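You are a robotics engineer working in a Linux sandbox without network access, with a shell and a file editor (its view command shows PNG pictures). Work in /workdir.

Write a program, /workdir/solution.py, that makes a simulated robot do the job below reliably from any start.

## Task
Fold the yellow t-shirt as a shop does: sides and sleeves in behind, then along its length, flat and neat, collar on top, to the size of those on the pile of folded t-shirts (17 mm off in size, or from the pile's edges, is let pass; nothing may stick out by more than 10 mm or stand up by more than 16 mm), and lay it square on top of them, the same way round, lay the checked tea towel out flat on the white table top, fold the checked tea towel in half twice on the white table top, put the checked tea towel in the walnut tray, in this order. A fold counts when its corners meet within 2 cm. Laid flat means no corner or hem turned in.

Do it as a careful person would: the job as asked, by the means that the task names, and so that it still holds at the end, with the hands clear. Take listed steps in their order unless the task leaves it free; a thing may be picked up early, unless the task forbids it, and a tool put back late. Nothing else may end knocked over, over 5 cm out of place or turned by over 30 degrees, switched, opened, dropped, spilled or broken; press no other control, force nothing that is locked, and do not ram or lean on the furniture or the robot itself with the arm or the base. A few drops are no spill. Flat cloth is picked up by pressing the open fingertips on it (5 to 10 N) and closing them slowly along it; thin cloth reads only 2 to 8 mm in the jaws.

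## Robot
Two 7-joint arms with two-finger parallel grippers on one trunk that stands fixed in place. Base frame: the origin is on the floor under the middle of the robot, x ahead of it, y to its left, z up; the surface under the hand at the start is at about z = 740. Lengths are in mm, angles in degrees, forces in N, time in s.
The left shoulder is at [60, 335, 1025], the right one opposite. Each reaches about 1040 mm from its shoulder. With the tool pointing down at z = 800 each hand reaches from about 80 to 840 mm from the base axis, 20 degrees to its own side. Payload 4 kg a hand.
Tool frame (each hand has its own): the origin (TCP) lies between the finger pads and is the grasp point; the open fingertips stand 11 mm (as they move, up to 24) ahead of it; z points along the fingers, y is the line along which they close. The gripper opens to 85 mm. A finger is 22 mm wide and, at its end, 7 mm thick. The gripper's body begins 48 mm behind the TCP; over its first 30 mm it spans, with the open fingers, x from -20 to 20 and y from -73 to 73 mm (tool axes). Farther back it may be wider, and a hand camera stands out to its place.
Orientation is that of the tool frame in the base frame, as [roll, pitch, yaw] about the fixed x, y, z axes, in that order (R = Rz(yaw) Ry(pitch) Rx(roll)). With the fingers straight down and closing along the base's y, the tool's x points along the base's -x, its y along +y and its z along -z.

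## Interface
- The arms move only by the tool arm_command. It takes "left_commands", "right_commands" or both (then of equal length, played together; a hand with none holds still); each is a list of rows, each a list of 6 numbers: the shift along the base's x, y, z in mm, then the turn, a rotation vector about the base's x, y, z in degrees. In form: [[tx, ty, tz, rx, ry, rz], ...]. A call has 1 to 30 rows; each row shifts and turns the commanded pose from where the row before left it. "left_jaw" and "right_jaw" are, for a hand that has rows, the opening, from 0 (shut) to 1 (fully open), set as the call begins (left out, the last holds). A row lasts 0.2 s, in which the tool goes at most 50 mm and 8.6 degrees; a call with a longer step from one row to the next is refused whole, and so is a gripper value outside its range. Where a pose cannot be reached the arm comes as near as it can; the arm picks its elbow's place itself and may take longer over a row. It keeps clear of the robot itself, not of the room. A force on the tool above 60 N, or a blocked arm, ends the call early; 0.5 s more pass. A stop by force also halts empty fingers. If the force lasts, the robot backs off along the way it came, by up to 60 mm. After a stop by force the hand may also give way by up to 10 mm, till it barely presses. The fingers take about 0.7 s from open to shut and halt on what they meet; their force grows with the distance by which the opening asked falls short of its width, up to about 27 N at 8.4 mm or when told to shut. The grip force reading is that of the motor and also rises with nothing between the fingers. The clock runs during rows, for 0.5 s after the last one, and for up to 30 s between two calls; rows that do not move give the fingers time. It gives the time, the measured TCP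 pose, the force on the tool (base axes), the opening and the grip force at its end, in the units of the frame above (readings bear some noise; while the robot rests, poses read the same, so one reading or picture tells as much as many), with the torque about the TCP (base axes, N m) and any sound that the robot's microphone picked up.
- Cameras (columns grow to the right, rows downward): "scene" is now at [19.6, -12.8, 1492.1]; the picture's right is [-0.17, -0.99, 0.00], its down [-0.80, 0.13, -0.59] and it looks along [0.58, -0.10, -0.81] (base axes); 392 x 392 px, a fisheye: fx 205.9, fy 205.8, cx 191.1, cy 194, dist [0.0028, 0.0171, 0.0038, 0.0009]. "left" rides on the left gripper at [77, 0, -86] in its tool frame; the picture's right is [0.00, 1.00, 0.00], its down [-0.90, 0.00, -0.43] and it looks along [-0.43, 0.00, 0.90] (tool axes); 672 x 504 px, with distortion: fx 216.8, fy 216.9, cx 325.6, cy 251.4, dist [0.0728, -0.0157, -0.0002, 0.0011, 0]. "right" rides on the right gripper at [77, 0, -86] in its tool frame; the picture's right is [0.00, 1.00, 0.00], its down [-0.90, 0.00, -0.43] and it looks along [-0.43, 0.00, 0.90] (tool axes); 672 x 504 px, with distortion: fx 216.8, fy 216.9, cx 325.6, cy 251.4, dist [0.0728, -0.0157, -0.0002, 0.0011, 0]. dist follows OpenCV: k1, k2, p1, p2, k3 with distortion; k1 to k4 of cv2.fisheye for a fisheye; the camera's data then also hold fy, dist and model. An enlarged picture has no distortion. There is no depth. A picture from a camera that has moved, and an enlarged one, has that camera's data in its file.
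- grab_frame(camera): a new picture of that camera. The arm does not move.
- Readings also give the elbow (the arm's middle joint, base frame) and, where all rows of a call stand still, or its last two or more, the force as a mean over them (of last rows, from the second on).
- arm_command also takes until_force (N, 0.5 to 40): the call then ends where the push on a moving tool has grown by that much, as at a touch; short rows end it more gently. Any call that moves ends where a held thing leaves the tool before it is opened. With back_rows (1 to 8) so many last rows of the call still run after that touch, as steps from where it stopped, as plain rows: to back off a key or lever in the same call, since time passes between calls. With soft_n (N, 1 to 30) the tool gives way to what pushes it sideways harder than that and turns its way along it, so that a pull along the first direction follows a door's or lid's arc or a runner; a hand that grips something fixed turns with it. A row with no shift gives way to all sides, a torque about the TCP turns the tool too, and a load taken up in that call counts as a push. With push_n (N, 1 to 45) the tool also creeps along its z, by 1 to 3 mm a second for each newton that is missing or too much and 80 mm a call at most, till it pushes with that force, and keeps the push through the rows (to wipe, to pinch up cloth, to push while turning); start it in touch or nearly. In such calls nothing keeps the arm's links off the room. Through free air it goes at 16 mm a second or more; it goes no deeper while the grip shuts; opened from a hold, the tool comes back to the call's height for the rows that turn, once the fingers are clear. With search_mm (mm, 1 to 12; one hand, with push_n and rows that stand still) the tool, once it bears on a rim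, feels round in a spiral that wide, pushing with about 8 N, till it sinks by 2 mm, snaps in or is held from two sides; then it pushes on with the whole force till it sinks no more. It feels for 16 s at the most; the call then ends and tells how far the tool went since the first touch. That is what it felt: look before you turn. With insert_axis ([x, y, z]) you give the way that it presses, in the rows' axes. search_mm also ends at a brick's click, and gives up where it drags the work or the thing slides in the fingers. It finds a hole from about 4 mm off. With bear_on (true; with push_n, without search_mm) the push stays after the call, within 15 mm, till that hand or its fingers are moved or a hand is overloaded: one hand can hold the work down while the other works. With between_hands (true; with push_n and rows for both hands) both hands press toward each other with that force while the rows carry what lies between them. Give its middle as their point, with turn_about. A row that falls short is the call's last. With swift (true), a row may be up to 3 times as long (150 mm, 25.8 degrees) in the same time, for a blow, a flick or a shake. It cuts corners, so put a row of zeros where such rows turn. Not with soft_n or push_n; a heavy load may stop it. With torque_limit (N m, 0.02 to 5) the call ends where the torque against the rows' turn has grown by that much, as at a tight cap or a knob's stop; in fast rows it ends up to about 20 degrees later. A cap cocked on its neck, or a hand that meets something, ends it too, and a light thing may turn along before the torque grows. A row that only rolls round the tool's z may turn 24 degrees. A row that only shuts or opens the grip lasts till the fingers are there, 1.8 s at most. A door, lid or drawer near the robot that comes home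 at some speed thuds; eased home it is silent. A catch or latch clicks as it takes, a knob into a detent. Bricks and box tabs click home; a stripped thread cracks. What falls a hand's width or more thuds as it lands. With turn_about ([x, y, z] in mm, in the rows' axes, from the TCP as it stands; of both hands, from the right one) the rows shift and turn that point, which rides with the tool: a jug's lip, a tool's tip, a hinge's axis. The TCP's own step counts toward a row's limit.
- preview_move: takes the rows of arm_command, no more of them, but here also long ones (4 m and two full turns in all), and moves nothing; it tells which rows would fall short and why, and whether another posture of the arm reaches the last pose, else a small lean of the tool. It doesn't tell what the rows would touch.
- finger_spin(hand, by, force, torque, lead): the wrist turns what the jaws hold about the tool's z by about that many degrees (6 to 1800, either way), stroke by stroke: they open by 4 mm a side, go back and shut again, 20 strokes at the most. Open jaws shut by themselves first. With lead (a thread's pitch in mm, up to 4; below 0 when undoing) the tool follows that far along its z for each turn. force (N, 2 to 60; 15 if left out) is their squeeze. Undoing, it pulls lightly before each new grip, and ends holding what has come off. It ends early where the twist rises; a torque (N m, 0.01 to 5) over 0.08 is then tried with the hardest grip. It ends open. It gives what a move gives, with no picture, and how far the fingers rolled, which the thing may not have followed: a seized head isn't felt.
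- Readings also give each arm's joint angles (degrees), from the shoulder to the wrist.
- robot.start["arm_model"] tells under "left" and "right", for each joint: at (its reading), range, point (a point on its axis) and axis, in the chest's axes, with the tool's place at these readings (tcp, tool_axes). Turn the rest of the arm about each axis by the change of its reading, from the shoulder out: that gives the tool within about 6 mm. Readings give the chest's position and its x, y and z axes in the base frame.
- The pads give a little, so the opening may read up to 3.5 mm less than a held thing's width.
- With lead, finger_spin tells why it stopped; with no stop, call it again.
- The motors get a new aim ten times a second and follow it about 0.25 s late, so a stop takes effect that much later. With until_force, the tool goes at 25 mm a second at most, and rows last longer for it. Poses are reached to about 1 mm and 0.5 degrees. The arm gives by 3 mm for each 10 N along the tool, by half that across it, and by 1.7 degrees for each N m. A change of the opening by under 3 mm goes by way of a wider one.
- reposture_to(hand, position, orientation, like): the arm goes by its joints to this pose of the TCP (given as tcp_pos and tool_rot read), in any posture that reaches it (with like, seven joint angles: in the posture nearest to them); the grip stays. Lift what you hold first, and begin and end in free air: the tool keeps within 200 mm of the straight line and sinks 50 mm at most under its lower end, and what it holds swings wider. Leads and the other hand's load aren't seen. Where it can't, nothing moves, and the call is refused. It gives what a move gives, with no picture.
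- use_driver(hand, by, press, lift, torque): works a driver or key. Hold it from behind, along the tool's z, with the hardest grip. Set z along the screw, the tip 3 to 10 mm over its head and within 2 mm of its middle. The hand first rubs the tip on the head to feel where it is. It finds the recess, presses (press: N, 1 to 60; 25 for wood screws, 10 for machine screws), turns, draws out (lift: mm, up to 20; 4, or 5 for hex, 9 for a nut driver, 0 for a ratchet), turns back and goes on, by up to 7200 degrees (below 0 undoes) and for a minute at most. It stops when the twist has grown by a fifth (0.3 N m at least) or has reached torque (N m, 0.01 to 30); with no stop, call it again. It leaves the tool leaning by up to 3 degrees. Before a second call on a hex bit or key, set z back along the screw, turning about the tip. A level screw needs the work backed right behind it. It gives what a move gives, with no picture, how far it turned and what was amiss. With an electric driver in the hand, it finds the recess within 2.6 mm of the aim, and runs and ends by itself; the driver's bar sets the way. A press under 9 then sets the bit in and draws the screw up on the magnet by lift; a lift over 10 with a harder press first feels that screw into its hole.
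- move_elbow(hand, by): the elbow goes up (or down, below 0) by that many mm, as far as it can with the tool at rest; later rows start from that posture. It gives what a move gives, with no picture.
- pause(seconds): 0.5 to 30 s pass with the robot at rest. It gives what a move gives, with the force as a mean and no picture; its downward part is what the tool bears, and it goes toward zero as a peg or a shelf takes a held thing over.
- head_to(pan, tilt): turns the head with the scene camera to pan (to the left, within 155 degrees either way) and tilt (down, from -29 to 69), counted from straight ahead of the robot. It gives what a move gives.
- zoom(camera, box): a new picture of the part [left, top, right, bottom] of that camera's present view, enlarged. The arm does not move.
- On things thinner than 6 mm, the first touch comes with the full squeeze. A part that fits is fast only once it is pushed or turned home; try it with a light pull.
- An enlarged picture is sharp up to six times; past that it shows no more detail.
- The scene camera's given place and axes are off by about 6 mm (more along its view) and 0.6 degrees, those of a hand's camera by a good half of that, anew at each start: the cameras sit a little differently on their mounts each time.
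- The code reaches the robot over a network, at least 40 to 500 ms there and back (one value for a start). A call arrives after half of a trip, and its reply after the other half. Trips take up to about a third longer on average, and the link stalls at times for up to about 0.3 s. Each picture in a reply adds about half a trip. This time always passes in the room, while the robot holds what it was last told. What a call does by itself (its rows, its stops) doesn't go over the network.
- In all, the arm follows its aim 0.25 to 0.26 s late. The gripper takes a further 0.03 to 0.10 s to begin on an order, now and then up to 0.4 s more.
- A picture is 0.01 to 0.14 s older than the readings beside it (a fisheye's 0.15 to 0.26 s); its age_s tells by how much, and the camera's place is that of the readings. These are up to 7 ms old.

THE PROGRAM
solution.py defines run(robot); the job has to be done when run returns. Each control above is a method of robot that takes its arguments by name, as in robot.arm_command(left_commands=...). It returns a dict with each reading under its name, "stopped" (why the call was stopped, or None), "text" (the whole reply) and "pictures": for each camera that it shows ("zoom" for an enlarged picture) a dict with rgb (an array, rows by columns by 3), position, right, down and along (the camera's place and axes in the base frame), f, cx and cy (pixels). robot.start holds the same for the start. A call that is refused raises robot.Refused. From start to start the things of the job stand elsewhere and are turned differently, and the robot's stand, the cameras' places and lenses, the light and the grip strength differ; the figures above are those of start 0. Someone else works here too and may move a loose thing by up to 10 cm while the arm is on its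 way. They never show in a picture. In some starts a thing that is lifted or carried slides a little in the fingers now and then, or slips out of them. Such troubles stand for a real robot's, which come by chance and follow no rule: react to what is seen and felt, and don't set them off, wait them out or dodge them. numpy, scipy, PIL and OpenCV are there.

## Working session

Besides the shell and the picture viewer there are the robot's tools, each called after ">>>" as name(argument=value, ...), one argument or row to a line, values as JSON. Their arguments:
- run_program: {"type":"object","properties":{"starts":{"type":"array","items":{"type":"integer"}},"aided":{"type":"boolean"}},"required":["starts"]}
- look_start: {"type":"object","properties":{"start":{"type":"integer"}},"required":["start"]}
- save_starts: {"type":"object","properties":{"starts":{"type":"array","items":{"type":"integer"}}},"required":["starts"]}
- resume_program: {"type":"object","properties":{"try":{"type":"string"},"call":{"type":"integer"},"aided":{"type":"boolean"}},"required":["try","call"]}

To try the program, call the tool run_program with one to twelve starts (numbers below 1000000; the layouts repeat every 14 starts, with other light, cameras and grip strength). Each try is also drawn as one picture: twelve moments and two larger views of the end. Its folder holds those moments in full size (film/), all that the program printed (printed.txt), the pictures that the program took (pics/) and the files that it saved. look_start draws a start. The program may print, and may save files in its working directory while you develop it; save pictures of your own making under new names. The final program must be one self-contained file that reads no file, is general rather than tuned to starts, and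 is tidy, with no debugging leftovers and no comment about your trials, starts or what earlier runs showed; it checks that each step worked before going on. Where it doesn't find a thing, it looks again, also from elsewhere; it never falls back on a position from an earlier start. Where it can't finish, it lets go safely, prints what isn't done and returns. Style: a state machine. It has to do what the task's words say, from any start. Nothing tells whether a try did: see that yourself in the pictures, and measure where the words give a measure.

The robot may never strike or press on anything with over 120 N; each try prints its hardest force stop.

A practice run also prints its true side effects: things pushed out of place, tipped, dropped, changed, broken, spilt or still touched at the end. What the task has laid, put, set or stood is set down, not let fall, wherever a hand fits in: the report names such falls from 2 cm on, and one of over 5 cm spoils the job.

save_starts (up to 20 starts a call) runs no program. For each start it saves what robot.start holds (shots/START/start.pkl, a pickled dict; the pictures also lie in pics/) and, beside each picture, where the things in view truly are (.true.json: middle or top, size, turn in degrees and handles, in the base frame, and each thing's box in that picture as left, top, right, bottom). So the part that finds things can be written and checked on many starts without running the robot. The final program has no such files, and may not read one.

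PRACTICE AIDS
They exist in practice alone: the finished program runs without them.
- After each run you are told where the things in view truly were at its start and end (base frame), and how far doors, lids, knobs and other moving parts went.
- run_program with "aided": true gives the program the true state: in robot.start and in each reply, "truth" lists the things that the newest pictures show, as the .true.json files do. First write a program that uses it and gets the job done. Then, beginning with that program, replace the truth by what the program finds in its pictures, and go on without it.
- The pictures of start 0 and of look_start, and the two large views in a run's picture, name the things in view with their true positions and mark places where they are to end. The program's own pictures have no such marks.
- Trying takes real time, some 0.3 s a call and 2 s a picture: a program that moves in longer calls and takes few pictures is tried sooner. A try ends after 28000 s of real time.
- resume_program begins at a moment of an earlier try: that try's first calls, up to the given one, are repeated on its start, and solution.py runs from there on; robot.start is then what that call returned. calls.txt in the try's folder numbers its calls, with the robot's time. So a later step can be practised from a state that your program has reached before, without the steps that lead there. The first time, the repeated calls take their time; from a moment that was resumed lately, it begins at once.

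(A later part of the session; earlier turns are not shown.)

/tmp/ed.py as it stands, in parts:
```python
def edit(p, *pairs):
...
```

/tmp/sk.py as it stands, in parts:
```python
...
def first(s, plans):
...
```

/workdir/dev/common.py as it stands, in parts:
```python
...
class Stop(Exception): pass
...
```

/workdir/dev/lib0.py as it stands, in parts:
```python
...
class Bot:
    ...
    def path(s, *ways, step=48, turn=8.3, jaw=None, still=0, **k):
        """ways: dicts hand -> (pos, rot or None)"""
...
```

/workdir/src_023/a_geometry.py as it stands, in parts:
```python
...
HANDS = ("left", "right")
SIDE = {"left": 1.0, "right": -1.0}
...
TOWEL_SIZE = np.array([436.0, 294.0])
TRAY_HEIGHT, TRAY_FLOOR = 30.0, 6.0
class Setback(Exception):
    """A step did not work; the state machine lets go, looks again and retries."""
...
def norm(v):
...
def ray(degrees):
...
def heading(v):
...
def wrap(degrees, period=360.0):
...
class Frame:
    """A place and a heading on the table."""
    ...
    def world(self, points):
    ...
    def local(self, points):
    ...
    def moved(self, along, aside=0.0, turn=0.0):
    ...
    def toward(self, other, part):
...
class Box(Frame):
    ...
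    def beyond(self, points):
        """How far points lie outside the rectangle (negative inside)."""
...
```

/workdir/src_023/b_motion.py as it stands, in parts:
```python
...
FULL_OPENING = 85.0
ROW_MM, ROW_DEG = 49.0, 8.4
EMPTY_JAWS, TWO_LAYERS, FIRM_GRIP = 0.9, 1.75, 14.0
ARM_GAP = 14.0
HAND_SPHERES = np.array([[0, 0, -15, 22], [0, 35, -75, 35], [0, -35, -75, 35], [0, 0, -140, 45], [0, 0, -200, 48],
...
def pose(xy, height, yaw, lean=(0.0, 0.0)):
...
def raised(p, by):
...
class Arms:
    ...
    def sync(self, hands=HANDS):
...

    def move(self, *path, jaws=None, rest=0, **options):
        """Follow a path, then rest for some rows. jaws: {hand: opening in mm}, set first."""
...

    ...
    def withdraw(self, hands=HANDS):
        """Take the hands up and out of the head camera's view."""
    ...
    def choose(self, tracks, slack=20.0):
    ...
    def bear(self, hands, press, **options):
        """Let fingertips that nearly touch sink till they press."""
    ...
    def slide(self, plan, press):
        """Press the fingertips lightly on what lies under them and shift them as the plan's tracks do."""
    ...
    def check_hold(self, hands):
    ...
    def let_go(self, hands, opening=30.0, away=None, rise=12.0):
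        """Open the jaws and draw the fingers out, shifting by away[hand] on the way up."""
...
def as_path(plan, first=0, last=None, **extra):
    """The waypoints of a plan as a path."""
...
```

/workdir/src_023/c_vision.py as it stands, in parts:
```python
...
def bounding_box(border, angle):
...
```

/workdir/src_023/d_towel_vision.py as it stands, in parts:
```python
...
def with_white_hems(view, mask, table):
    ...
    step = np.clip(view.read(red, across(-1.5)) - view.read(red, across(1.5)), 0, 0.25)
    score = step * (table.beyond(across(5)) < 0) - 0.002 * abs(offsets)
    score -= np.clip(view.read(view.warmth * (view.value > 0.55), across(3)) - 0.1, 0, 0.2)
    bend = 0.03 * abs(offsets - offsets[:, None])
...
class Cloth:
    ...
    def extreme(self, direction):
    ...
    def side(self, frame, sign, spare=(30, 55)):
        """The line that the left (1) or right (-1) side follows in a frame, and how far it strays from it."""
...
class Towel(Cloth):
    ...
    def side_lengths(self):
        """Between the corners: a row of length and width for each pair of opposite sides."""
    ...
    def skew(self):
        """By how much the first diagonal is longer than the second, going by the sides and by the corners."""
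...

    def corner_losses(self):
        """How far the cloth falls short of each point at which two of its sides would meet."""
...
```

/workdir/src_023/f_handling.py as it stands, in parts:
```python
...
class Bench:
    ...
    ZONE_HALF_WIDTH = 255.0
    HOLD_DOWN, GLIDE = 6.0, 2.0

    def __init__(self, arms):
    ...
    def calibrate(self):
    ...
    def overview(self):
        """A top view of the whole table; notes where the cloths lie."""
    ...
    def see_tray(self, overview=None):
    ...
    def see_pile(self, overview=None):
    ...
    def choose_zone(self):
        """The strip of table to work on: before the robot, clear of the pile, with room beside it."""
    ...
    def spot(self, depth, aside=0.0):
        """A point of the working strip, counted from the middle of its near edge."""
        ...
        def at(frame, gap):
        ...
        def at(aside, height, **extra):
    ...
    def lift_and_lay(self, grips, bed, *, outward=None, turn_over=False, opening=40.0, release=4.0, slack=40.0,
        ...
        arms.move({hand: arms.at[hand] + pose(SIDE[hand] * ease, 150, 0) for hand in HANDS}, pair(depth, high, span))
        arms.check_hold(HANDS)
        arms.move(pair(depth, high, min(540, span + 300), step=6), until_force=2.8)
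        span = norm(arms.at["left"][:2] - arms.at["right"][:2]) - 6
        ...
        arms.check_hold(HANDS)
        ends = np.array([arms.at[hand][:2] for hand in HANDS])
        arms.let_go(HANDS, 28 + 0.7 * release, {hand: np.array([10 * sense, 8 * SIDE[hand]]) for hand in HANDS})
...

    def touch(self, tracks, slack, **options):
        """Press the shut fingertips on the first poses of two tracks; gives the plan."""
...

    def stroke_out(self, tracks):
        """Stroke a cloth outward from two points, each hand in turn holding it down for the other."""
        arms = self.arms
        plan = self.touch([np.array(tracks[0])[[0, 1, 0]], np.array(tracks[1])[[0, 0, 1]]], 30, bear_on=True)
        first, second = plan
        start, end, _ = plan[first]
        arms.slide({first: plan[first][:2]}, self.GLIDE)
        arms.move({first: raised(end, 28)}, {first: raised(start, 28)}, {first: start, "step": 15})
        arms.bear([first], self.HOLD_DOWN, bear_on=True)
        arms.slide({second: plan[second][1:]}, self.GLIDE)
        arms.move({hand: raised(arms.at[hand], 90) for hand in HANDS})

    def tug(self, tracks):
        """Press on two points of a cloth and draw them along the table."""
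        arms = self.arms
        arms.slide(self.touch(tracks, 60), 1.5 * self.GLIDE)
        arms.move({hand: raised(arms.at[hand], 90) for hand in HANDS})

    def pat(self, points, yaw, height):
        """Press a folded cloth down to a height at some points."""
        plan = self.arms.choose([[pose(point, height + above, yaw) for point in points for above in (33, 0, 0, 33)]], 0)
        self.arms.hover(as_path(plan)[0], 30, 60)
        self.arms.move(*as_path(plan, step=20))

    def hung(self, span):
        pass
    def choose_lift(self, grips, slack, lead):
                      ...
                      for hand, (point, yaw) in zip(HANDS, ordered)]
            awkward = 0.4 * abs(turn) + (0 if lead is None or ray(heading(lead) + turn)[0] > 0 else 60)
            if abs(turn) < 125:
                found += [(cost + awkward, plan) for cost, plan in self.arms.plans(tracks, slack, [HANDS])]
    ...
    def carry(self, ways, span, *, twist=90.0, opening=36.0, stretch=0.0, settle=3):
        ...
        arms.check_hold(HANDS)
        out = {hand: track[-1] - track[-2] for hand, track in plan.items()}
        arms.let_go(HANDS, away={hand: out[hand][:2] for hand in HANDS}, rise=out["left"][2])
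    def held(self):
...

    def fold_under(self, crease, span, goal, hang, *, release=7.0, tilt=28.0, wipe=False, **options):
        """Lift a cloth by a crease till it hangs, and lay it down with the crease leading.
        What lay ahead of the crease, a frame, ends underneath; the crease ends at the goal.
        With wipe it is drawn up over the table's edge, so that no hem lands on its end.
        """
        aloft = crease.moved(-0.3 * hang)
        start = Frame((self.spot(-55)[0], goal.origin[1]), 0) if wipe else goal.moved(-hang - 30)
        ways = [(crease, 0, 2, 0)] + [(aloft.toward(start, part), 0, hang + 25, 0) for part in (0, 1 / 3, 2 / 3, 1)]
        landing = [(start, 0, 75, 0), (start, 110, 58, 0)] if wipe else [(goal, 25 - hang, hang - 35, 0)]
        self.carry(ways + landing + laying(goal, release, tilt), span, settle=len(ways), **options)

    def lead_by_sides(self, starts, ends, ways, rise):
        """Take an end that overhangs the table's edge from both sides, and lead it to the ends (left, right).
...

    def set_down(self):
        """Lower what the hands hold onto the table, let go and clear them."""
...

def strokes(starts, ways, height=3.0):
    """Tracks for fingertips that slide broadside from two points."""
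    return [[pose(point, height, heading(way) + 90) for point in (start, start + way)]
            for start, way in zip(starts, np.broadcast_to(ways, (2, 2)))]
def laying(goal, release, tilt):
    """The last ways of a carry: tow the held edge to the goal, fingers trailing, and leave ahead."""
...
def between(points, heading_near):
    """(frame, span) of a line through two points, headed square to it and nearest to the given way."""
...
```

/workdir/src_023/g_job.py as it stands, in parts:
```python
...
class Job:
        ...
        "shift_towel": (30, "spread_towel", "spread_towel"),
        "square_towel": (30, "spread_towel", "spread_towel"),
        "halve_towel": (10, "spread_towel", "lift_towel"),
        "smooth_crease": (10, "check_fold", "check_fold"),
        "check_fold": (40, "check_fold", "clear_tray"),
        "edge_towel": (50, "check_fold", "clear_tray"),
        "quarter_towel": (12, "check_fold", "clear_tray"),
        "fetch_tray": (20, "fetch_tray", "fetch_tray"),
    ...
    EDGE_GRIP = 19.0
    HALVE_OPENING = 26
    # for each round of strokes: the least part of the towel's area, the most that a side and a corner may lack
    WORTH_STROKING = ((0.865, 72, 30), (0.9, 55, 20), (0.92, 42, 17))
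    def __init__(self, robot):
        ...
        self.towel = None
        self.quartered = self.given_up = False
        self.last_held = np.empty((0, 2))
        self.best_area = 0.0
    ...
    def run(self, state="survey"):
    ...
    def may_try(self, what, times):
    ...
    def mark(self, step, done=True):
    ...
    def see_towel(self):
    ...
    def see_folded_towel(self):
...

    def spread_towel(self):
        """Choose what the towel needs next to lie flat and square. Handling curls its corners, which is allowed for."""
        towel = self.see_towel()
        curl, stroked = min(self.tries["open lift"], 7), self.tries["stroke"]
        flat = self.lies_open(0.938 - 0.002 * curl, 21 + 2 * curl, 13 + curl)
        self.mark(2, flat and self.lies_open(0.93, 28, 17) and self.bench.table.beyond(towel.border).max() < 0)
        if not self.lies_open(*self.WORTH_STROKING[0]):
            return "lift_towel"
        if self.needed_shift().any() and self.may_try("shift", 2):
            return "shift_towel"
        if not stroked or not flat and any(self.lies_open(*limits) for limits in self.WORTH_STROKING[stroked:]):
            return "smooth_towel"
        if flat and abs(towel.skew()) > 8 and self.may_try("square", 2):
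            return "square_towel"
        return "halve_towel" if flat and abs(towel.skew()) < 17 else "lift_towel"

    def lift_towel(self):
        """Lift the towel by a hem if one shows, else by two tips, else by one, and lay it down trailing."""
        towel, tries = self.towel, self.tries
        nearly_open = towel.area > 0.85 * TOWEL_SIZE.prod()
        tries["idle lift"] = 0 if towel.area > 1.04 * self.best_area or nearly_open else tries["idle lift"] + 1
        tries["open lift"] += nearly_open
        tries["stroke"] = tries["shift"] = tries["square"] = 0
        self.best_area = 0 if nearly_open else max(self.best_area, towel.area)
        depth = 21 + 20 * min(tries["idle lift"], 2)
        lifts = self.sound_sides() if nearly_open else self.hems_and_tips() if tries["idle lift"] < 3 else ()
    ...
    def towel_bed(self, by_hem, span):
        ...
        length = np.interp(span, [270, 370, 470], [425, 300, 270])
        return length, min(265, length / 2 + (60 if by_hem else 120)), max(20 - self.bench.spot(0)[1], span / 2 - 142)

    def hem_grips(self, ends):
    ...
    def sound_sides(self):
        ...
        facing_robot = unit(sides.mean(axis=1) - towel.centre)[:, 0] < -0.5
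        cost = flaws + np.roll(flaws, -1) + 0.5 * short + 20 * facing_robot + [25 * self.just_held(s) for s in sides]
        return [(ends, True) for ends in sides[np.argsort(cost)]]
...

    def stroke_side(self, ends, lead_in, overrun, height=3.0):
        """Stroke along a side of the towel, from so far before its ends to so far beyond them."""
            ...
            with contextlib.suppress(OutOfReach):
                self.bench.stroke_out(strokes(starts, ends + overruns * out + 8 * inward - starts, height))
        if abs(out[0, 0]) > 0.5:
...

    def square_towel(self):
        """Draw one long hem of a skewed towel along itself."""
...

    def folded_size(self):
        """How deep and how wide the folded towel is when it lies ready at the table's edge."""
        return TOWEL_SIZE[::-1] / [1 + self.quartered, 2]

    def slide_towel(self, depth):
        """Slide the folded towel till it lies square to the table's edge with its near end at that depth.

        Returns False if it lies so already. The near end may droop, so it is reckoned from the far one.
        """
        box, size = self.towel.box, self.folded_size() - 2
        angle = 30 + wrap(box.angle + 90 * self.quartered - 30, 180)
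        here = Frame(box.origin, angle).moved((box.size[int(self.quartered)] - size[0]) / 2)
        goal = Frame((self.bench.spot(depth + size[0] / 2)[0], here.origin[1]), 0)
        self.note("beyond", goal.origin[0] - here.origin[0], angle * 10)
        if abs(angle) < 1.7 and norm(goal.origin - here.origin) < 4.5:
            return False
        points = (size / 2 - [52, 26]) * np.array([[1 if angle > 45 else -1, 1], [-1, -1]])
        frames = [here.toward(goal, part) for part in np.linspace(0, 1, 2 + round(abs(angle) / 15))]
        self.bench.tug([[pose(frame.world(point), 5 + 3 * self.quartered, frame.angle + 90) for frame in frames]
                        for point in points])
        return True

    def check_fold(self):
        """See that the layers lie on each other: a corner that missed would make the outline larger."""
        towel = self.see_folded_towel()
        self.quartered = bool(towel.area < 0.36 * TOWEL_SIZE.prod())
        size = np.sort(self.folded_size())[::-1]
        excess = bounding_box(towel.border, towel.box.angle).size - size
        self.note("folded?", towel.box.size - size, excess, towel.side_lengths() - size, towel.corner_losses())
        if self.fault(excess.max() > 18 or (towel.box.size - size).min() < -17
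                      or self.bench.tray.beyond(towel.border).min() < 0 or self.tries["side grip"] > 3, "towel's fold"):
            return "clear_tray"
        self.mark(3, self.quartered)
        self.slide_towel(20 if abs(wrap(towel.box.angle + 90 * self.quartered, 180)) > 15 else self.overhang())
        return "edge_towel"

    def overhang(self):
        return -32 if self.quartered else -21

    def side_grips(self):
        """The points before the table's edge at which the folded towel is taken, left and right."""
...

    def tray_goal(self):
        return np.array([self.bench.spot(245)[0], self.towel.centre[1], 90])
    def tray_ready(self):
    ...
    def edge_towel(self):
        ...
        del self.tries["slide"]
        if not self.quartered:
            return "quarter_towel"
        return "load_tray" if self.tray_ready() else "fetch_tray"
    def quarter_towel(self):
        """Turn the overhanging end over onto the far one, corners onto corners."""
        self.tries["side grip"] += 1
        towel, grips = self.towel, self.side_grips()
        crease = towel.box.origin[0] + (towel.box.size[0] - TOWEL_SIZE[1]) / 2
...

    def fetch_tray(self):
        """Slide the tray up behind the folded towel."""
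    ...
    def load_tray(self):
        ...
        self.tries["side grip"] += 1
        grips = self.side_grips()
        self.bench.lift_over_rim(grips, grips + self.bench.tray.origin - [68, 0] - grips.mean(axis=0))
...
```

View /workdir/viz/m.jpg

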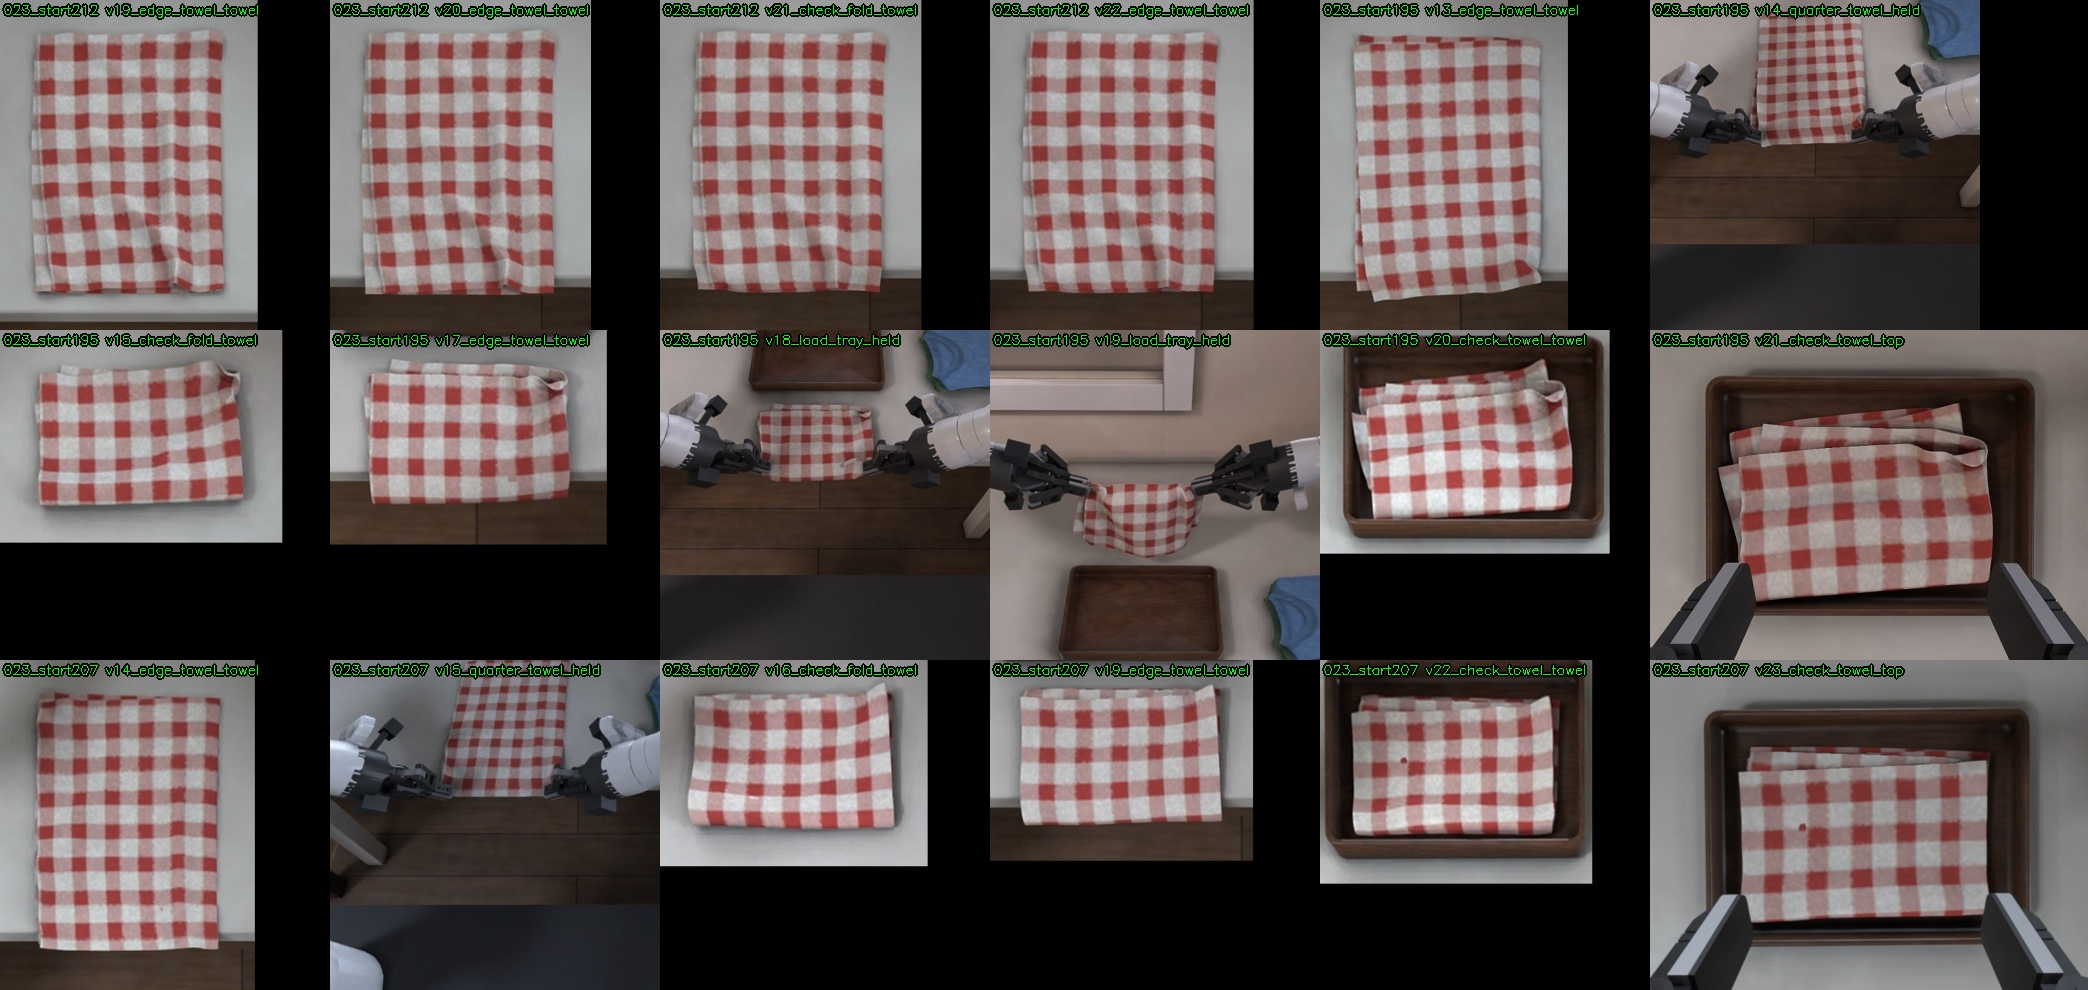

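```bash
cd /workdir && python3 - <<'EOF'
import sys; sys.path.insert(0, '/tmp'); from ed import *
V, F, J = 'src/d_towel_vision.py', 'src/f_handling.py', 'src/g_job.py'
edit(V, ("    score = step * (table.beyond(across(5)) < 0) - 0.002 * abs(offsets)\n",
         "    not_table_edge = (table.beyond(across(5)) < 0) | (table.beyond(across(-6)) > 0)\n    score = step * not_table_edge - 0.002 * abs(offsets)\n"),
     ("    def corner_losses(self):", '''    def bluntness(self):
        """By how much each corner is broader than a right angle would be."""
        tips = (Frame(corner, self.box.angle + 45 + 90 * i).local(self.border) for i, corner in enumerate(self.corners))
        return np.array([np.ptp(tip[tip[:, 0] > -9, 1]) / 2 - 9 for tip in tips])

    def end(self, way):
        """The two corners that lie toward a heading, the one with the greater y first."""
        corners = np.array([self.extreme(ray(way + turn)) for turn in (45, -45)])
        return corners[np.argsort(-corners[:, 1])]

    def corner_losses(self):'''))
between(F, "    def touch(self, tracks", "    def pat(self", '''    def stroke_out(self, tracks):
        """Skim outward over a cloth from two points, each hand in turn holding it down for the other."""
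        arms = self.arms
        plan = arms.choose([np.array(tracks[0])[[0, 1, 0]], np.array(tracks[1])[[0, 0, 1]]], 30)
        starts = as_path(plan)[0]
        arms.move({hand: raised(p, 90) for hand, p in starts.items()})
        for turn, (stroking, holding) in enumerate(itertools.permutations(plan), 1):
            arms.move({hand: raised(p, 28) for hand, p in starts.items()}, jaws={stroking: 0, holding: 8}, rest=SETTLE)
            arms.sync()
            arms.move({**starts, "step": 15})
            arms.bear([holding], self.HOLD_DOWN, bear_on=True)
            arms.move({stroking: plan[stroking][turn], "step": 5}, until_force=self.SNAG)
            arms.move({hand: raised(arms.at[hand], 40 * turn) for hand in HANDS})

    def tug(self, tracks):
        """Press on two points of a cloth and draw them along the table."""
        arms = self.arms
        plan = arms.choose(tracks, 60)
        arms.move(*({hand: raised(track[0], by) for hand, track in plan.items()} for by in (90, 14, 0)),
                  jaws=dict.fromkeys(HANDS, 0))
        arms.bear(HANDS, 2 * self.DRAG)
        arms.slide(plan, self.DRAG)
        arms.move({hand: raised(arms.at[hand], 90) for hand in HANDS})

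''')
edit(F, ("    HOLD_DOWN, GLIDE = 6.0, 2.0\n", "    HOLD_DOWN, SNAG, DRAG = 8.0, 5.0, 3.0\n"),
 ("else 60)\n", "else 120)\n"),
 ("        arms.check_hold(HANDS)\n        ends = np.array(", "        ends = np.array("),
 ("        arms.check_hold(HANDS)\n        out = {hand: track[-1]", "        out = {hand: track[-1]"),
 ("*, release=7.0, tilt=28.0, wipe=False, **options):", "**options):"),
 ("        With wipe it is drawn up over the table's edge, so that no hem lands on its end.\n", ""),
 ("Frame((self.spot(-55)[0], goal.origin[1]), 0) if wipe else goal.moved(-hang - 30)", "goal.moved(-hang - 30)"),
 ("        landing = [(start, 0, 75, 0), (start, 110, 58, 0)] if wipe else [(goal, 25 - hang, hang - 35, 0)]\n", "        landing = [(goal, 25 - hang, hang - 35, 0)]\n"),
 ("landing + laying(goal, release, tilt)", "landing + laying(goal, 7, 28)"),
 ("def strokes(starts, ways, height=3.0):", "def strokes(starts, ways):"),
 ("pose(point, height, heading(way) + 90)", "pose(point, 3.2, heading(way) + 90)"))
between(F, "    def lead_by_sides(", "    def set_down(", '''    def take_by_sides(self, points, least_width):
        """Take an end that overhangs the table's edge from the left and the right. Gives the points taken."""
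        arms = self.arms
        arms.move(from_sides(points, 110), from_sides(points, 20), jaws=dict.fromkeys(HANDS, 72), rest=SETTLE)
        arms.sync()
        if arms.move(from_sides(points, -15, step=5), until_force=6)["stopped"] and arms.at["left"][2] > -6:
            raise Setback("the fingers do not get past the table's edge")
        arms.move(*(from_sides(points, height) for height in (-15, -15, -4)), jaws=dict.fromkeys(HANDS, 38))
        arms.move(jaws=dict.fromkeys(HANDS, 0), rest=1)
        arms.sync()
        if min(map(arms.width, HANDS)) < least_width:
            self.leave_by_sides(0)
            raise Setback("a layer is missing from the fingers")
        return np.array([arms.at[hand][:2] for hand in HANDS])

    def leave_by_sides(self, rise):
        self.arms.let_go(HANDS, 18, {hand: np.array([0, 35 * SIDE[hand]]) for hand in HANDS}, rise)

    def fold_over(self, starts, ends, least_width):
        """Turn an overhanging end over, so that two of its points (left, right) come to lie at the ends."""
        taken = self.take_by_sides(starts, least_width)
        way = ends + (taken - starts) * [-1, 1] - taken
        length = way[:, 0].mean()
        # part of the way, height, roll, tilt
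        arc = [(12 / length, 18, 15, 53), (0.2, 0.2 * length, 50, 68), (0.5, 0.41 * length, 90, 75),
               (0.8, 0.27 * length, 125, 70), (0.95, 0.11 * length, 160, 55), (1, 8, 180, 45)]
        self.held()
        self.arms.move(*(from_sides(taken + part * way, *rest, step=25) for part, *rest in arc))
        self.leave_by_sides(12)

    def lift_over_rim(self, starts, ends):
        """Hang a folded cloth from its overhanging end and draw it into the tray over the far rim."""
        self.take_by_sides(starts, TWO_LAYERS)
        # shift ahead, height, roll, tilt
        up = [(starts, 10, 18, 15, 53), (starts, 50, 80, 50, 66), (starts, 115, 170, 80, 73), (ends, 205, 170, 80, 73)]
        down = [(ends, 205, 122, 80, 73), (ends, 150, 120, 70, 71), (ends, 108, 100, 50, 64), (ends, 72, 62, 25, 52),
                (ends, 50, 34, 5, 42), (ends, 0, TRAY_FLOOR + 8, 3, 38)]
        for ways in (up, down):
            self.arms.check_hold(HANDS)
            self.held()
            self.arms.move(*(from_sides(points + [shift, 0], *rest, step=25) for points, shift, *rest in ways))
        self.leave_by_sides(35)

''')
edit(F, ("def strokes(starts, ways):", '''def from_sides(points, height, roll=0, tilt=45, **extra):
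    """The way at which the hands point inward at two points (left, right), rolled about the line between them."""
    ahead = np.interp(points[:, 0].mean(), [350, 520], [5, 0])
    return {**{hand: pose(point, height, SIDE[hand] * roll, [ahead, -SIDE[hand] * tilt])
               for hand, point in zip(HANDS, points)}, **extra}


def strokes(starts, ways):'''))
edit('src/b_motion.py', ("ROW_MM, ROW_DEG = 49.0, 8.4\n", "ROW_MM, ROW_DEG = 49.0, 8.4\nSETTLE = 3\n"))
edit(J, ('        "square_towel": (30, "spread_towel", "spread_towel"),\n        "halve_towel": (10, "spread_towel", "lift_towel"),\n        "smooth_crease": (10, "check_fold", "check_fold"),\n', ''),
 ('        "quarter_towel": (12,', '        "halve_towel": (16, "check_fold", "clear_tray"),\n        "quarter_towel": (12,'),
 ("    HALVE_OPENING = 26\n", ""),
 ("        self.quartered = self.given_up = False\n", "        self.folds = 0\n        self.given_up = False\n"),
 ("    def stroke_side(self, ends, lead_in, overrun, height=3.0):", "    def stroke_side(self, ends, lead_in, overrun):"),
 (" + 8 * inward - starts, height))", " + 4 * inward - starts))"),
 ("20 * facing_robot + [25 * self.just_held(s) for s in sides]", "40 * facing_robot + [12, 0, 12, 0]\n        cost += [25 * self.just_held(ends) for ends in sides]"))
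between(J, "    def spread_towel(self):", "    def lift_towel(self):", '''    def spread_towel(self):
        """Choose what the towel needs to lie flat, a short hem in front. Handling curls it, which is allowed for."""
        towel = self.see_towel()
        curl, stroked = min(self.tries["open lift"], 8), self.tries["stroke"]
        flat = (self.lies_open(0.938 - 0.002 * curl, 21 + 1.5 * curl, 12 + curl)
                and towel.bluntness().max() < 9 + curl and abs(towel.skew()) < 20 + curl)
        self.mark(2, flat and self.lies_open(0.93, 28, 17) and self.bench.table.beyond(towel.border).max() < 0)
        if not self.lies_open(*self.WORTH_STROKING[0]):
            return "lift_towel"
        if self.needed_shift().any() and self.may_try("shift", 2):
            return "shift_towel"
        if stroked and self.lies_across():
            return "lift_towel"
        if not stroked or not flat and any(self.lies_open(*limits) for limits in self.WORTH_STROKING[stroked:]):
            return "smooth_towel"
        if not flat or self.tries.pop("side grip", 0):
            return "lift_towel"
        self.folds = 0
        self.slide_towel(self.overhang())
        return "edge_towel"

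    def lies_across(self):
        return abs(wrap(self.towel.box.angle, 180)) > 20

''')
between(J, "    def square_towel(self):", "    def tray_goal(self):", '''    def folded_size(self):
        """How deep and how wide the towel is when it lies ready at the table's edge."""
        length, width = TOWEL_SIZE
        return np.array([(length, width), (width, length / 2), (width / 2, length / 2)][self.folds])

    def overhang(self):
        return (-22, -21, -32)[self.folds]

    def slide_towel(self, depth):
        """Slide the towel till its near end lies along the table's edge at that depth; False if it does already.

        Once folded, that end may droop, so it is reckoned from the far one.
        """
        box, size, quartered = self.towel.box, self.folded_size() - 2, self.folds // 2
        if self.folds:
            pivot = size[0] / 2
            here = Frame(box.origin, 30 + wrap(box.angle + 90 * quartered - 30, 180))
            here = here.moved(box.size[quartered] / 2 - pivot)
        else:
            pivot = 52
            here = between(self.towel.end(180), 0)[0].moved(pivot)
        goal = Frame((self.bench.spot(depth + pivot)[0], here.origin[1]), 0)
        self.note("beyond", goal.origin[0] - here.origin[0], here.angle * 10)
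        if abs(here.angle) < 1.7 and norm(goal.origin - here.origin) < 4.5 + self.tries["slide"]:
            return False
        near, far, aside = 52 - pivot, size[0] - 52 - pivot, size[1] / 2 - 26
        leading = far if goal.origin[0] > here.origin[0] + 3 else near
        points = [(far, aside), (near, -aside)] if here.angle > 45 else [(leading, aside), (leading, -aside)]
        frames = [here.toward(goal, part) for part in np.linspace(0, 1, 2 + round(abs(here.angle) / 15))]
        self.bench.tug([[pose(frame.world(point), 3 + 2.5 * self.folds, frame.angle + 90) for frame in frames]
                        for point in points])
        return True

    def check_fold(self):
        """See that the layers lie on each other: a corner that missed would make the outline larger."""
        towel = self.see_folded_towel()
        folds = int((towel.area < np.array([0.7, 0.36]) * TOWEL_SIZE.prod()).sum())
        if folds > self.folds:
            del self.tries["side grip"]
        self.folds = folds
        across = folds == 1 and self.lies_across()
        self.best_area, self.last_held = 1.1 * towel.area, towel.end(180 if across else 90)
        size = np.sort(self.folded_size())[::-1]
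        excess = bounding_box(towel.border, towel.box.angle).size - size
        self.note("folded?", towel.box.size - size, excess, towel.side_lengths() - size, towel.corner_losses())
        if self.fault(excess.max() > 18 or (towel.box.size - size).min() < -17
                      or self.bench.tray.beyond(towel.border).min() < 0 or self.tries["side grip"] > 2, "towel's fold"):
            return "clear_tray"
        self.mark(3, folds == 2)
        self.slide_towel(20 if across else self.overhang())
        return "edge_towel"

    def side_grips(self):
        """The points before the table's edge at which the towel is taken, left and right; deeper after a miss."""
        edge, depth = Frame(self.bench.spot(-self.EDGE_GRIP), 0), 21 + 5 * self.tries["side grip"]
        self.tries["side grip"] += 1
        spare = (20, 20 if self.folds else 250)
        return edge.world([[0, self.towel.side(edge, sign, spare)[0][1] - depth * sign] for sign in (1, -1)])

''')
between(J, '        if not self.quartered:\n            return "quarter_towel"', "    def fetch_tray(self):", '''        return ("halve_towel", "quarter_towel", "load_tray" if self.tray_ready() else "fetch_tray")[self.folds]

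    def halve_towel(self):
        """Turn the overhanging hem over onto the far one, corners onto corners."""
        grips, near, far = self.side_grips(), self.towel.end(180), self.towel.end(0)
        ahead = far[:, 0] + np.clip(near[:, 0] - grips[:, 0], -10, 4)
        self.bench.fold_over(grips, np.c_[ahead, grips[:, 1] + (far - near)[:, 1].mean() - [1, -1]], ONE_LAYER)
        return "check_fold"

    def quarter_towel(self):
        """Turn the overhanging end of the halved towel over onto the far one."""
        towel, grips = self.towel, self.side_grips()
        crease = towel.box.origin[0] + (towel.box.size[0] - TOWEL_SIZE[1]) / 2
        slant = towel.side(Frame((0, 0), 0), -1, (15, 15))[0][0] * TOWEL_SIZE[1]
        self.bench.fold_over(grips, np.c_[2 * crease - grips[:, 0], grips[:, 1] + slant - [2, 0]], TWO_LAYERS)
        return "check_fold"

''')
edit(J, ('        self.tries["side grip"] += 1\n        grips = self.side_grips()', '        grips = self.side_grips()'))
edit('src/b_motion.py', ("EMPTY_JAWS, TWO_LAYERS, FIRM_GRIP = 0.9, 1.75, 14.0", "EMPTY_JAWS, ONE_LAYER, TWO_LAYERS, FIRM_GRIP = 0.9, 0.6, 1.75, 14.0"))
EOF
cat > dev/e11.py <<'EOF'
class J(TowelJob):
    LENIENT = ('towel in the tray', "towel's fold"); REAL_LIMIT = 1200
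    def quick(self):
        b = self.bench; b.state = 'q'; self.arms.withdraw(); b.calibrate(); v = b.overview(); b.pile_height = 42
        self.tray_home = b.see_tray(v); self.pile_home = b.see_pile(v); b.choose_zone()
    def peek(self): self.bench.state = 'spread_towel'; self.see_towel()
    def fetch_tray(self): raise Stop('end')
    def check_fold(self):
        if self.folds == 1 and self.visits['quarter_towel']: self.see_folded_towel(); raise Stop('end')
        return super().check_fold()
def exp(robot):
    j = J(robot); j.quick(); a = j.arms
    a.move({'left': pose((640, 180), 200, 90), 'right': pose((640, -80), 200, 90)})
    for i in range(3): a.move({h: a.at[h] for h in HANDS})
    j.peek(); j.slide_towel(j.overhang()); j.run('edge_towel')
EOF
./build.sh dev/common.py dev/e11.py
```

```text
2198 solution.py
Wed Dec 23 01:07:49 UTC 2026
```

>>> resume_program(
  try="011_start67",
  call=111,
  aided=true,
)

```text
start 67: the program ran to its end; ended at 307 s after 76 calls; force stops 0; side effects: none; picture: runs/024_start67/film.png
truly, at the start (base frame, mm): yellow t-shirt middle [773.0, 509.0, 773.0], its own corners (two of the hem, then the upper outer ends) [[725.0, 428.0, 742.0], [695.0, 602.0, 745.0], [765.0, 577.0, 741.0], [777.0, 488.0, 741.0]], the middle of its top edge [787.0, 575.0, 742.0], 18% lying open; checked tea towel middle [486.0, 433.0, 760.0], its own corners [[441.0, 463.0, 741.0], [382.0, 403.0, 765.0], [561.0, 391.0, 741.0], [590.0, 528.0, 741.0]], 23% lying open; white table top top [699.0, 110.0, 740.0], turned 90.0 degrees; linen tray top [739.0, -219.0, 746.0], turned 90.0 degrees; folded blue t-shirt middle [475.0, -215.0, 771.0], turned 2.0 degrees; folded green t-shirt middle [481.0, -204.0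, 750.0], turned 0.0 degrees
truly, at the end (base frame, mm): yellow t-shirt middle [773.0, 509.0, 773.0], its own corners (two of the hem, then the upper outer ends) [[725.0, 428.0, 742.0], [695.0, 602.0, 745.0], [765.0, 577.0, 741.0], [777.0, 488.0, 741.0]], the middle of its top edge [787.0, 575.0, 742.0], 18% lying open; checked tea towel middle [550.0, 188.0, 745.0], its own corners [[624.0, 97.0, 746.0], [616.0, 85.0, 745.0], [618.0, 80.0, 744.0], [623.0, 83.0, 744.0]], 26% lying open; white table top top [699.0, 110.0, 740.0], turned 90.0 degrees; linen tray top [739.0, -219.0, 746.0], turned 90.0 degrees; nylon collar middle [424.0, 785.0, 745.0], turned -90.0 degrees; domed nut middle [359.0, 795.0, 751.0], turned -90.0 degrees; folded blue t-shirt middle [475.0, -215.0, 771.0], turned 2.0 degrees; long brass spacer middle [569.0, 808.0, 773.0], turned -90.0 degrees; folded green t-shirt middle [481.0, -204.0, 750.0], turned 0.0 degrees; thumb nut middle [359.0, 860.0, 746.0], turned -90.0 degrees; grind wheel middle [424.0, 860.0, 746.0], turned -90.0 degrees
<run_path>.Stop: end
```

```bash
cd /workdir && ls src dev runs | head -100 && wc -l src/* && cat build.sh && python3 dev/r.py runs/024_start67 | tail -40
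```

```text
dev:
common.py
corr4.pkl
cz.py
e1.py
e10.py
e11.py
e12.py
e2.py
e3.py
e4.py
e5.py
e6.py
e7.py
e8.py
e9.py
fake.py
fake2.py
fake3.py
fake4.py
fake5.py
fake6.py
grips.py
harness.py
lg.sh
lib0.py
off.py
p.py
r.py
r.sh
s.sh
st.py
t1.py
t2.py
t3.py
t4.py
t5.py
t6.py
t7.py
t8.py
tl.sh
w.py

runs:
002_start0
003_start10
003_start12
003_start3
003_start4
003_start6
003_start8
004_start1
004_start11
004_start12
004_start15
004_start17
004_start21
004_start25
004_start26
004_start29
004_start3
004_start31
004_start7
005_start0
005_start1
005_start13
005_start15
005_start17
005_start2
005_start21
005_start25
005_start26
005_start4
005_start5
005_start6
006_start0
006_start1
006_start10
006_start11
006_start12
006_start13
006_start2
006_start3
006_start4
006_start5
006_start6
006_start7
007_start0
007_start1
007_start4
008_start12
008_start3
008_start6
009_start0
009_start1
009_start10
009_start11
009_start2
009_start3
009_start4
   113 src/a_geometry.py
   346 src/b_motion.py
   274 src/c_vision.py
   190 src/d_towel_vision.py
    68 src/e_shirt_vision.py
   467 src/f_handling.py
   614 src/g_job.py
  2072 total
#!/bin/bash
cd /workdir
if [ "$1" = final ]; then cat src/*.py > solution.py; else cat src/*.py dev/harness.py "$@" > solution.py; fi
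python3 -c "import solution" && wc -l solution.py; date
start67 p1:99(-11) beyond -48 48 
    edge_to p2 0.99 top 7 [-434,10,-4] [-436,7,-9] x [330,330] z [1,-3,6,5] beyond 1 3 HALVE@35/76 
    check_f p4 0.52 top 17 [-12,3,6] [-5,0,1] x [754,760] z [11,4,3,5] ex[7,-4] beyond -136 911 
    edge_to p5 0.5 top 17 [0,13,1] [0,5,1] x [378,378] z [7,4,3,6] beyond -45 12 
    edge_to p6 0.51 top 16 [0,13,5] [0,4,1] x [331,331] z [5,4,3,0] beyond -2 2 
    check_f p8 0.26 top 27 rel [[4,11,6],[-4,-1,5],[-2,-6,4],[3,-3,4]] MAX 18
```

```bash
cd /workdir && python3 /tmp/q2.py halve 'runs/024*'; python3 /tmp/q2.py quarter 'runs/024*'; cat dev/e11.py dev/e10.py dev/common.py; cut -c1-250 runs/024_start67/printed.txt | head -80
```

```text
/024_start67 err [-5, 0, 1] far moved [-1, 0] near [330, -3] | err [-12, 3, 6] far moved [2, -1] near [330, 1] |
/024_start67 err [5, 3, 0] far moved [-9, 6] near [331, 0] | err [8, 12, 1] far moved [-11, 7] near [331, 5] |
class J(TowelJob):
    LENIENT = ('towel in the tray', "towel's fold"); REAL_LIMIT = 1200
    def quick(self):
        b = self.bench; b.state = 'q'; self.arms.withdraw(); b.calibrate(); v = b.overview(); b.pile_height = 42
        self.tray_home = b.see_tray(v); self.pile_home = b.see_pile(v); b.choose_zone()
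    def peek(self): self.bench.state = 'spread_towel'; self.see_towel()
    def fetch_tray(self): raise Stop('end')
    def check_fold(self):
        if self.folds == 1 and self.visits['quarter_towel']: self.see_folded_towel(); raise Stop('end')
        return super().check_fold()
def exp(robot):
    j = J(robot); j.quick(); a = j.arms
    a.move({'left': pose((640, 180), 200, 90), 'right': pose((640, -80), 200, 90)})
    for i in range(3): a.move({h: a.at[h] for h in HANDS})
    j.peek(); j.slide_towel(j.overhang()); j.run('edge_towel')
class J(TowelJob):
    REAL_LIMIT = 2900; LENIENT = ('folded shirt', 'towel in the tray')
    def return_tray(self): raise Stop('end')
    def check_shirt(self):
        r = super().check_shirt(); self.bench.top(self.bench.pile.origin, 230); return r
def exp(robot):
    j = J(robot)
    if start_number() % 14 in (7, 11, 2, 13): j.survey(); j.packet_offset = (1, 0, 0); j.run('park_tray')
    else: j.run()
def start_number():
    import os, re
    return int(re.search(r'start(\d+)', os.getcwd()).group(1))
class DevBench(Bench):
    name = SH; k = 0
    def hung(self, span):
        log('SPAN', round(span))
    def held(self):
        p = np.array([self.arms.measured(h)[0] for h in HANDS if self.arms.holds(h)])
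        self.keep(self.eye.picture(np.vstack([p + [120, 160, 0], p - [120, 160, 0], np.c_[p[:, :2], [740] * len(p)]])).data['rgb'][:, :, ::-1], 'held')
    def keep(self, im, tag):
        self.k += 1; cv2.imwrite('v%02d_%s_%s.jpg' % (self.k, self.state, tag), im); log('PIC', self.k, 'call', self.arms.robot.n); self.arms.robot.show(self.name)
    def dump(self, v, name):
        im = np.clip(v.rgb[:, :, ::-1] * 160, 0, 255).astype(np.uint8).copy()
        H = max(im.shape[:2] + (360,)); im = np.pad(im, ((0, H - im.shape[0]), (0, H - im.shape[1]), (0, 0)))
        self.keep(im, name); P = self.pile
        pickle.dump(dict(high=v.high, mm=v.mm, camera=v.camera, rgb=v.rgb.astype(np.float16), table=(self.table.origin, self.table.size), truth=self.arms.robot.truth.get(self.name), all=self.arms.robot.truth, pile=(P.origin, P.angle, P.size)), open('v%02d_%s_%s.pkl' % (self.k, self.state, name), 'wb'))
    def look(self, name):
        self.name = SH if name == 'shirt' else TW
        v, m = super().look(name); self.dump(v, name)
        return v, m
    def top(self, xy, z=260, hand=None):
        hand = hand or ('left' if xy[1] > 0 else 'right')
        self.arms.move({hand: pose(np.array(xy) + [-30, 0], z, 0, (25, 0))}, jaws={hand: 85}, rest=1)
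        self.keep(self.arms.call('zoom', camera=hand, box=[190, 130, 460, 350])['pictures']['zoom']['rgb'][:, :, ::-1], 'top')
Bench = DevBench
class Stop(Exception): pass
class DevJob(Job):
    LENIENT = ('packet', 'towel fold', 'towel in the tray'); REAL_LIMIT = 3300
    def __init__(self, robot):
        super().__init__(robot)
        for name in self.STATES: setattr(self, name, self.traced(name, getattr(self, name)))
    def traced(self, name, f):
        def g():
            R = self.arms.robot; log('STATE', name, 'call', R.n, 'sim', self.arms.reading['time_s'], 'real', round(time.time() - R.t0)); self.bench.state = name
            if time.time() - R.t0 > self.REAL_LIMIT: raise Stop('time ' + name)
            try: return f()
            except Setback as e: log('SETBACK', name, e); raise
        return g
    def note(self, *v): log('NOTE', *[x if isinstance(x, (str, bool)) else rnd(x) for x in v])
    def fault(self, found, what):
        if found: log('FAULT', what)
        return found and what not in self.LENIENT
def run(robot):
    robot = Spy(robot)
    try: exp(robot)
    except Exception: log(traceback.format_exc()); print(traceback.format_exc().split('\n')[-2][-100:])
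class TowelJob(DevJob):
    LENIENT = ('packet', 'towel in the tray')
    def see_towel(self):
        t = super().see_towel(); self.res(t); return t
    def see_folded_towel(self):
        t = super().see_folded_towel(); self.res(t); return t
    def res(self, t=None):
        if TW not in self.arms.robot.truth: return
        T = self.arms.robot.truth[TW]; c = np.array(T['own_corners']) - [0, 0, 740]; st = self.bench.state
        head = ['RES', st[:7], 'p%d' % self.bench.k, 'c%d' % self.arms.robot.n, T['lies_open'], 'top', round(T['top_z'] - 740)]
        if st == 'spread_towel':
            more = []
            if t.area > 0.85 * TOWEL_SIZE.prod(): more = ['sides', rnd(norm(c - np.roll(c, -1, 0)) - [294, 436, 294, 436]), 'z', rnd(c[:, 2]), 'D', round(norm(c[0] - c[2]) - norm(c[1] - c[3])), 'vis', round(100 * t.area / TOWEL_SIZE.prod()), rnd((t.side_lengths() - TOWEL_SIZE).ravel()), rnd(t.corner_losses()), 'D', round(t.skew())]
            log(*head, *more)
        elif T['lies_open'] > 0.36: log(*head, rnd(c[0] - c[3]), rnd(c[1] - c[2]), 'x', rnd(np.sort(c[:, 0])[:2]), 'z', rnd(c[:, 2]))
        else: log(*head, 'rel', rnd(c - np.r_[c.mean(0)[:2], 0]), 'MAX', round(norm(c[:, None] - c).max()), 'mean', rnd(c.mean(0)[:2]))
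    def check_towel(self):
        r = super().check_towel(); self.res(); self.bench.top(self.bench.tray.origin, 170); return r
<run_path>.Stop: end
```

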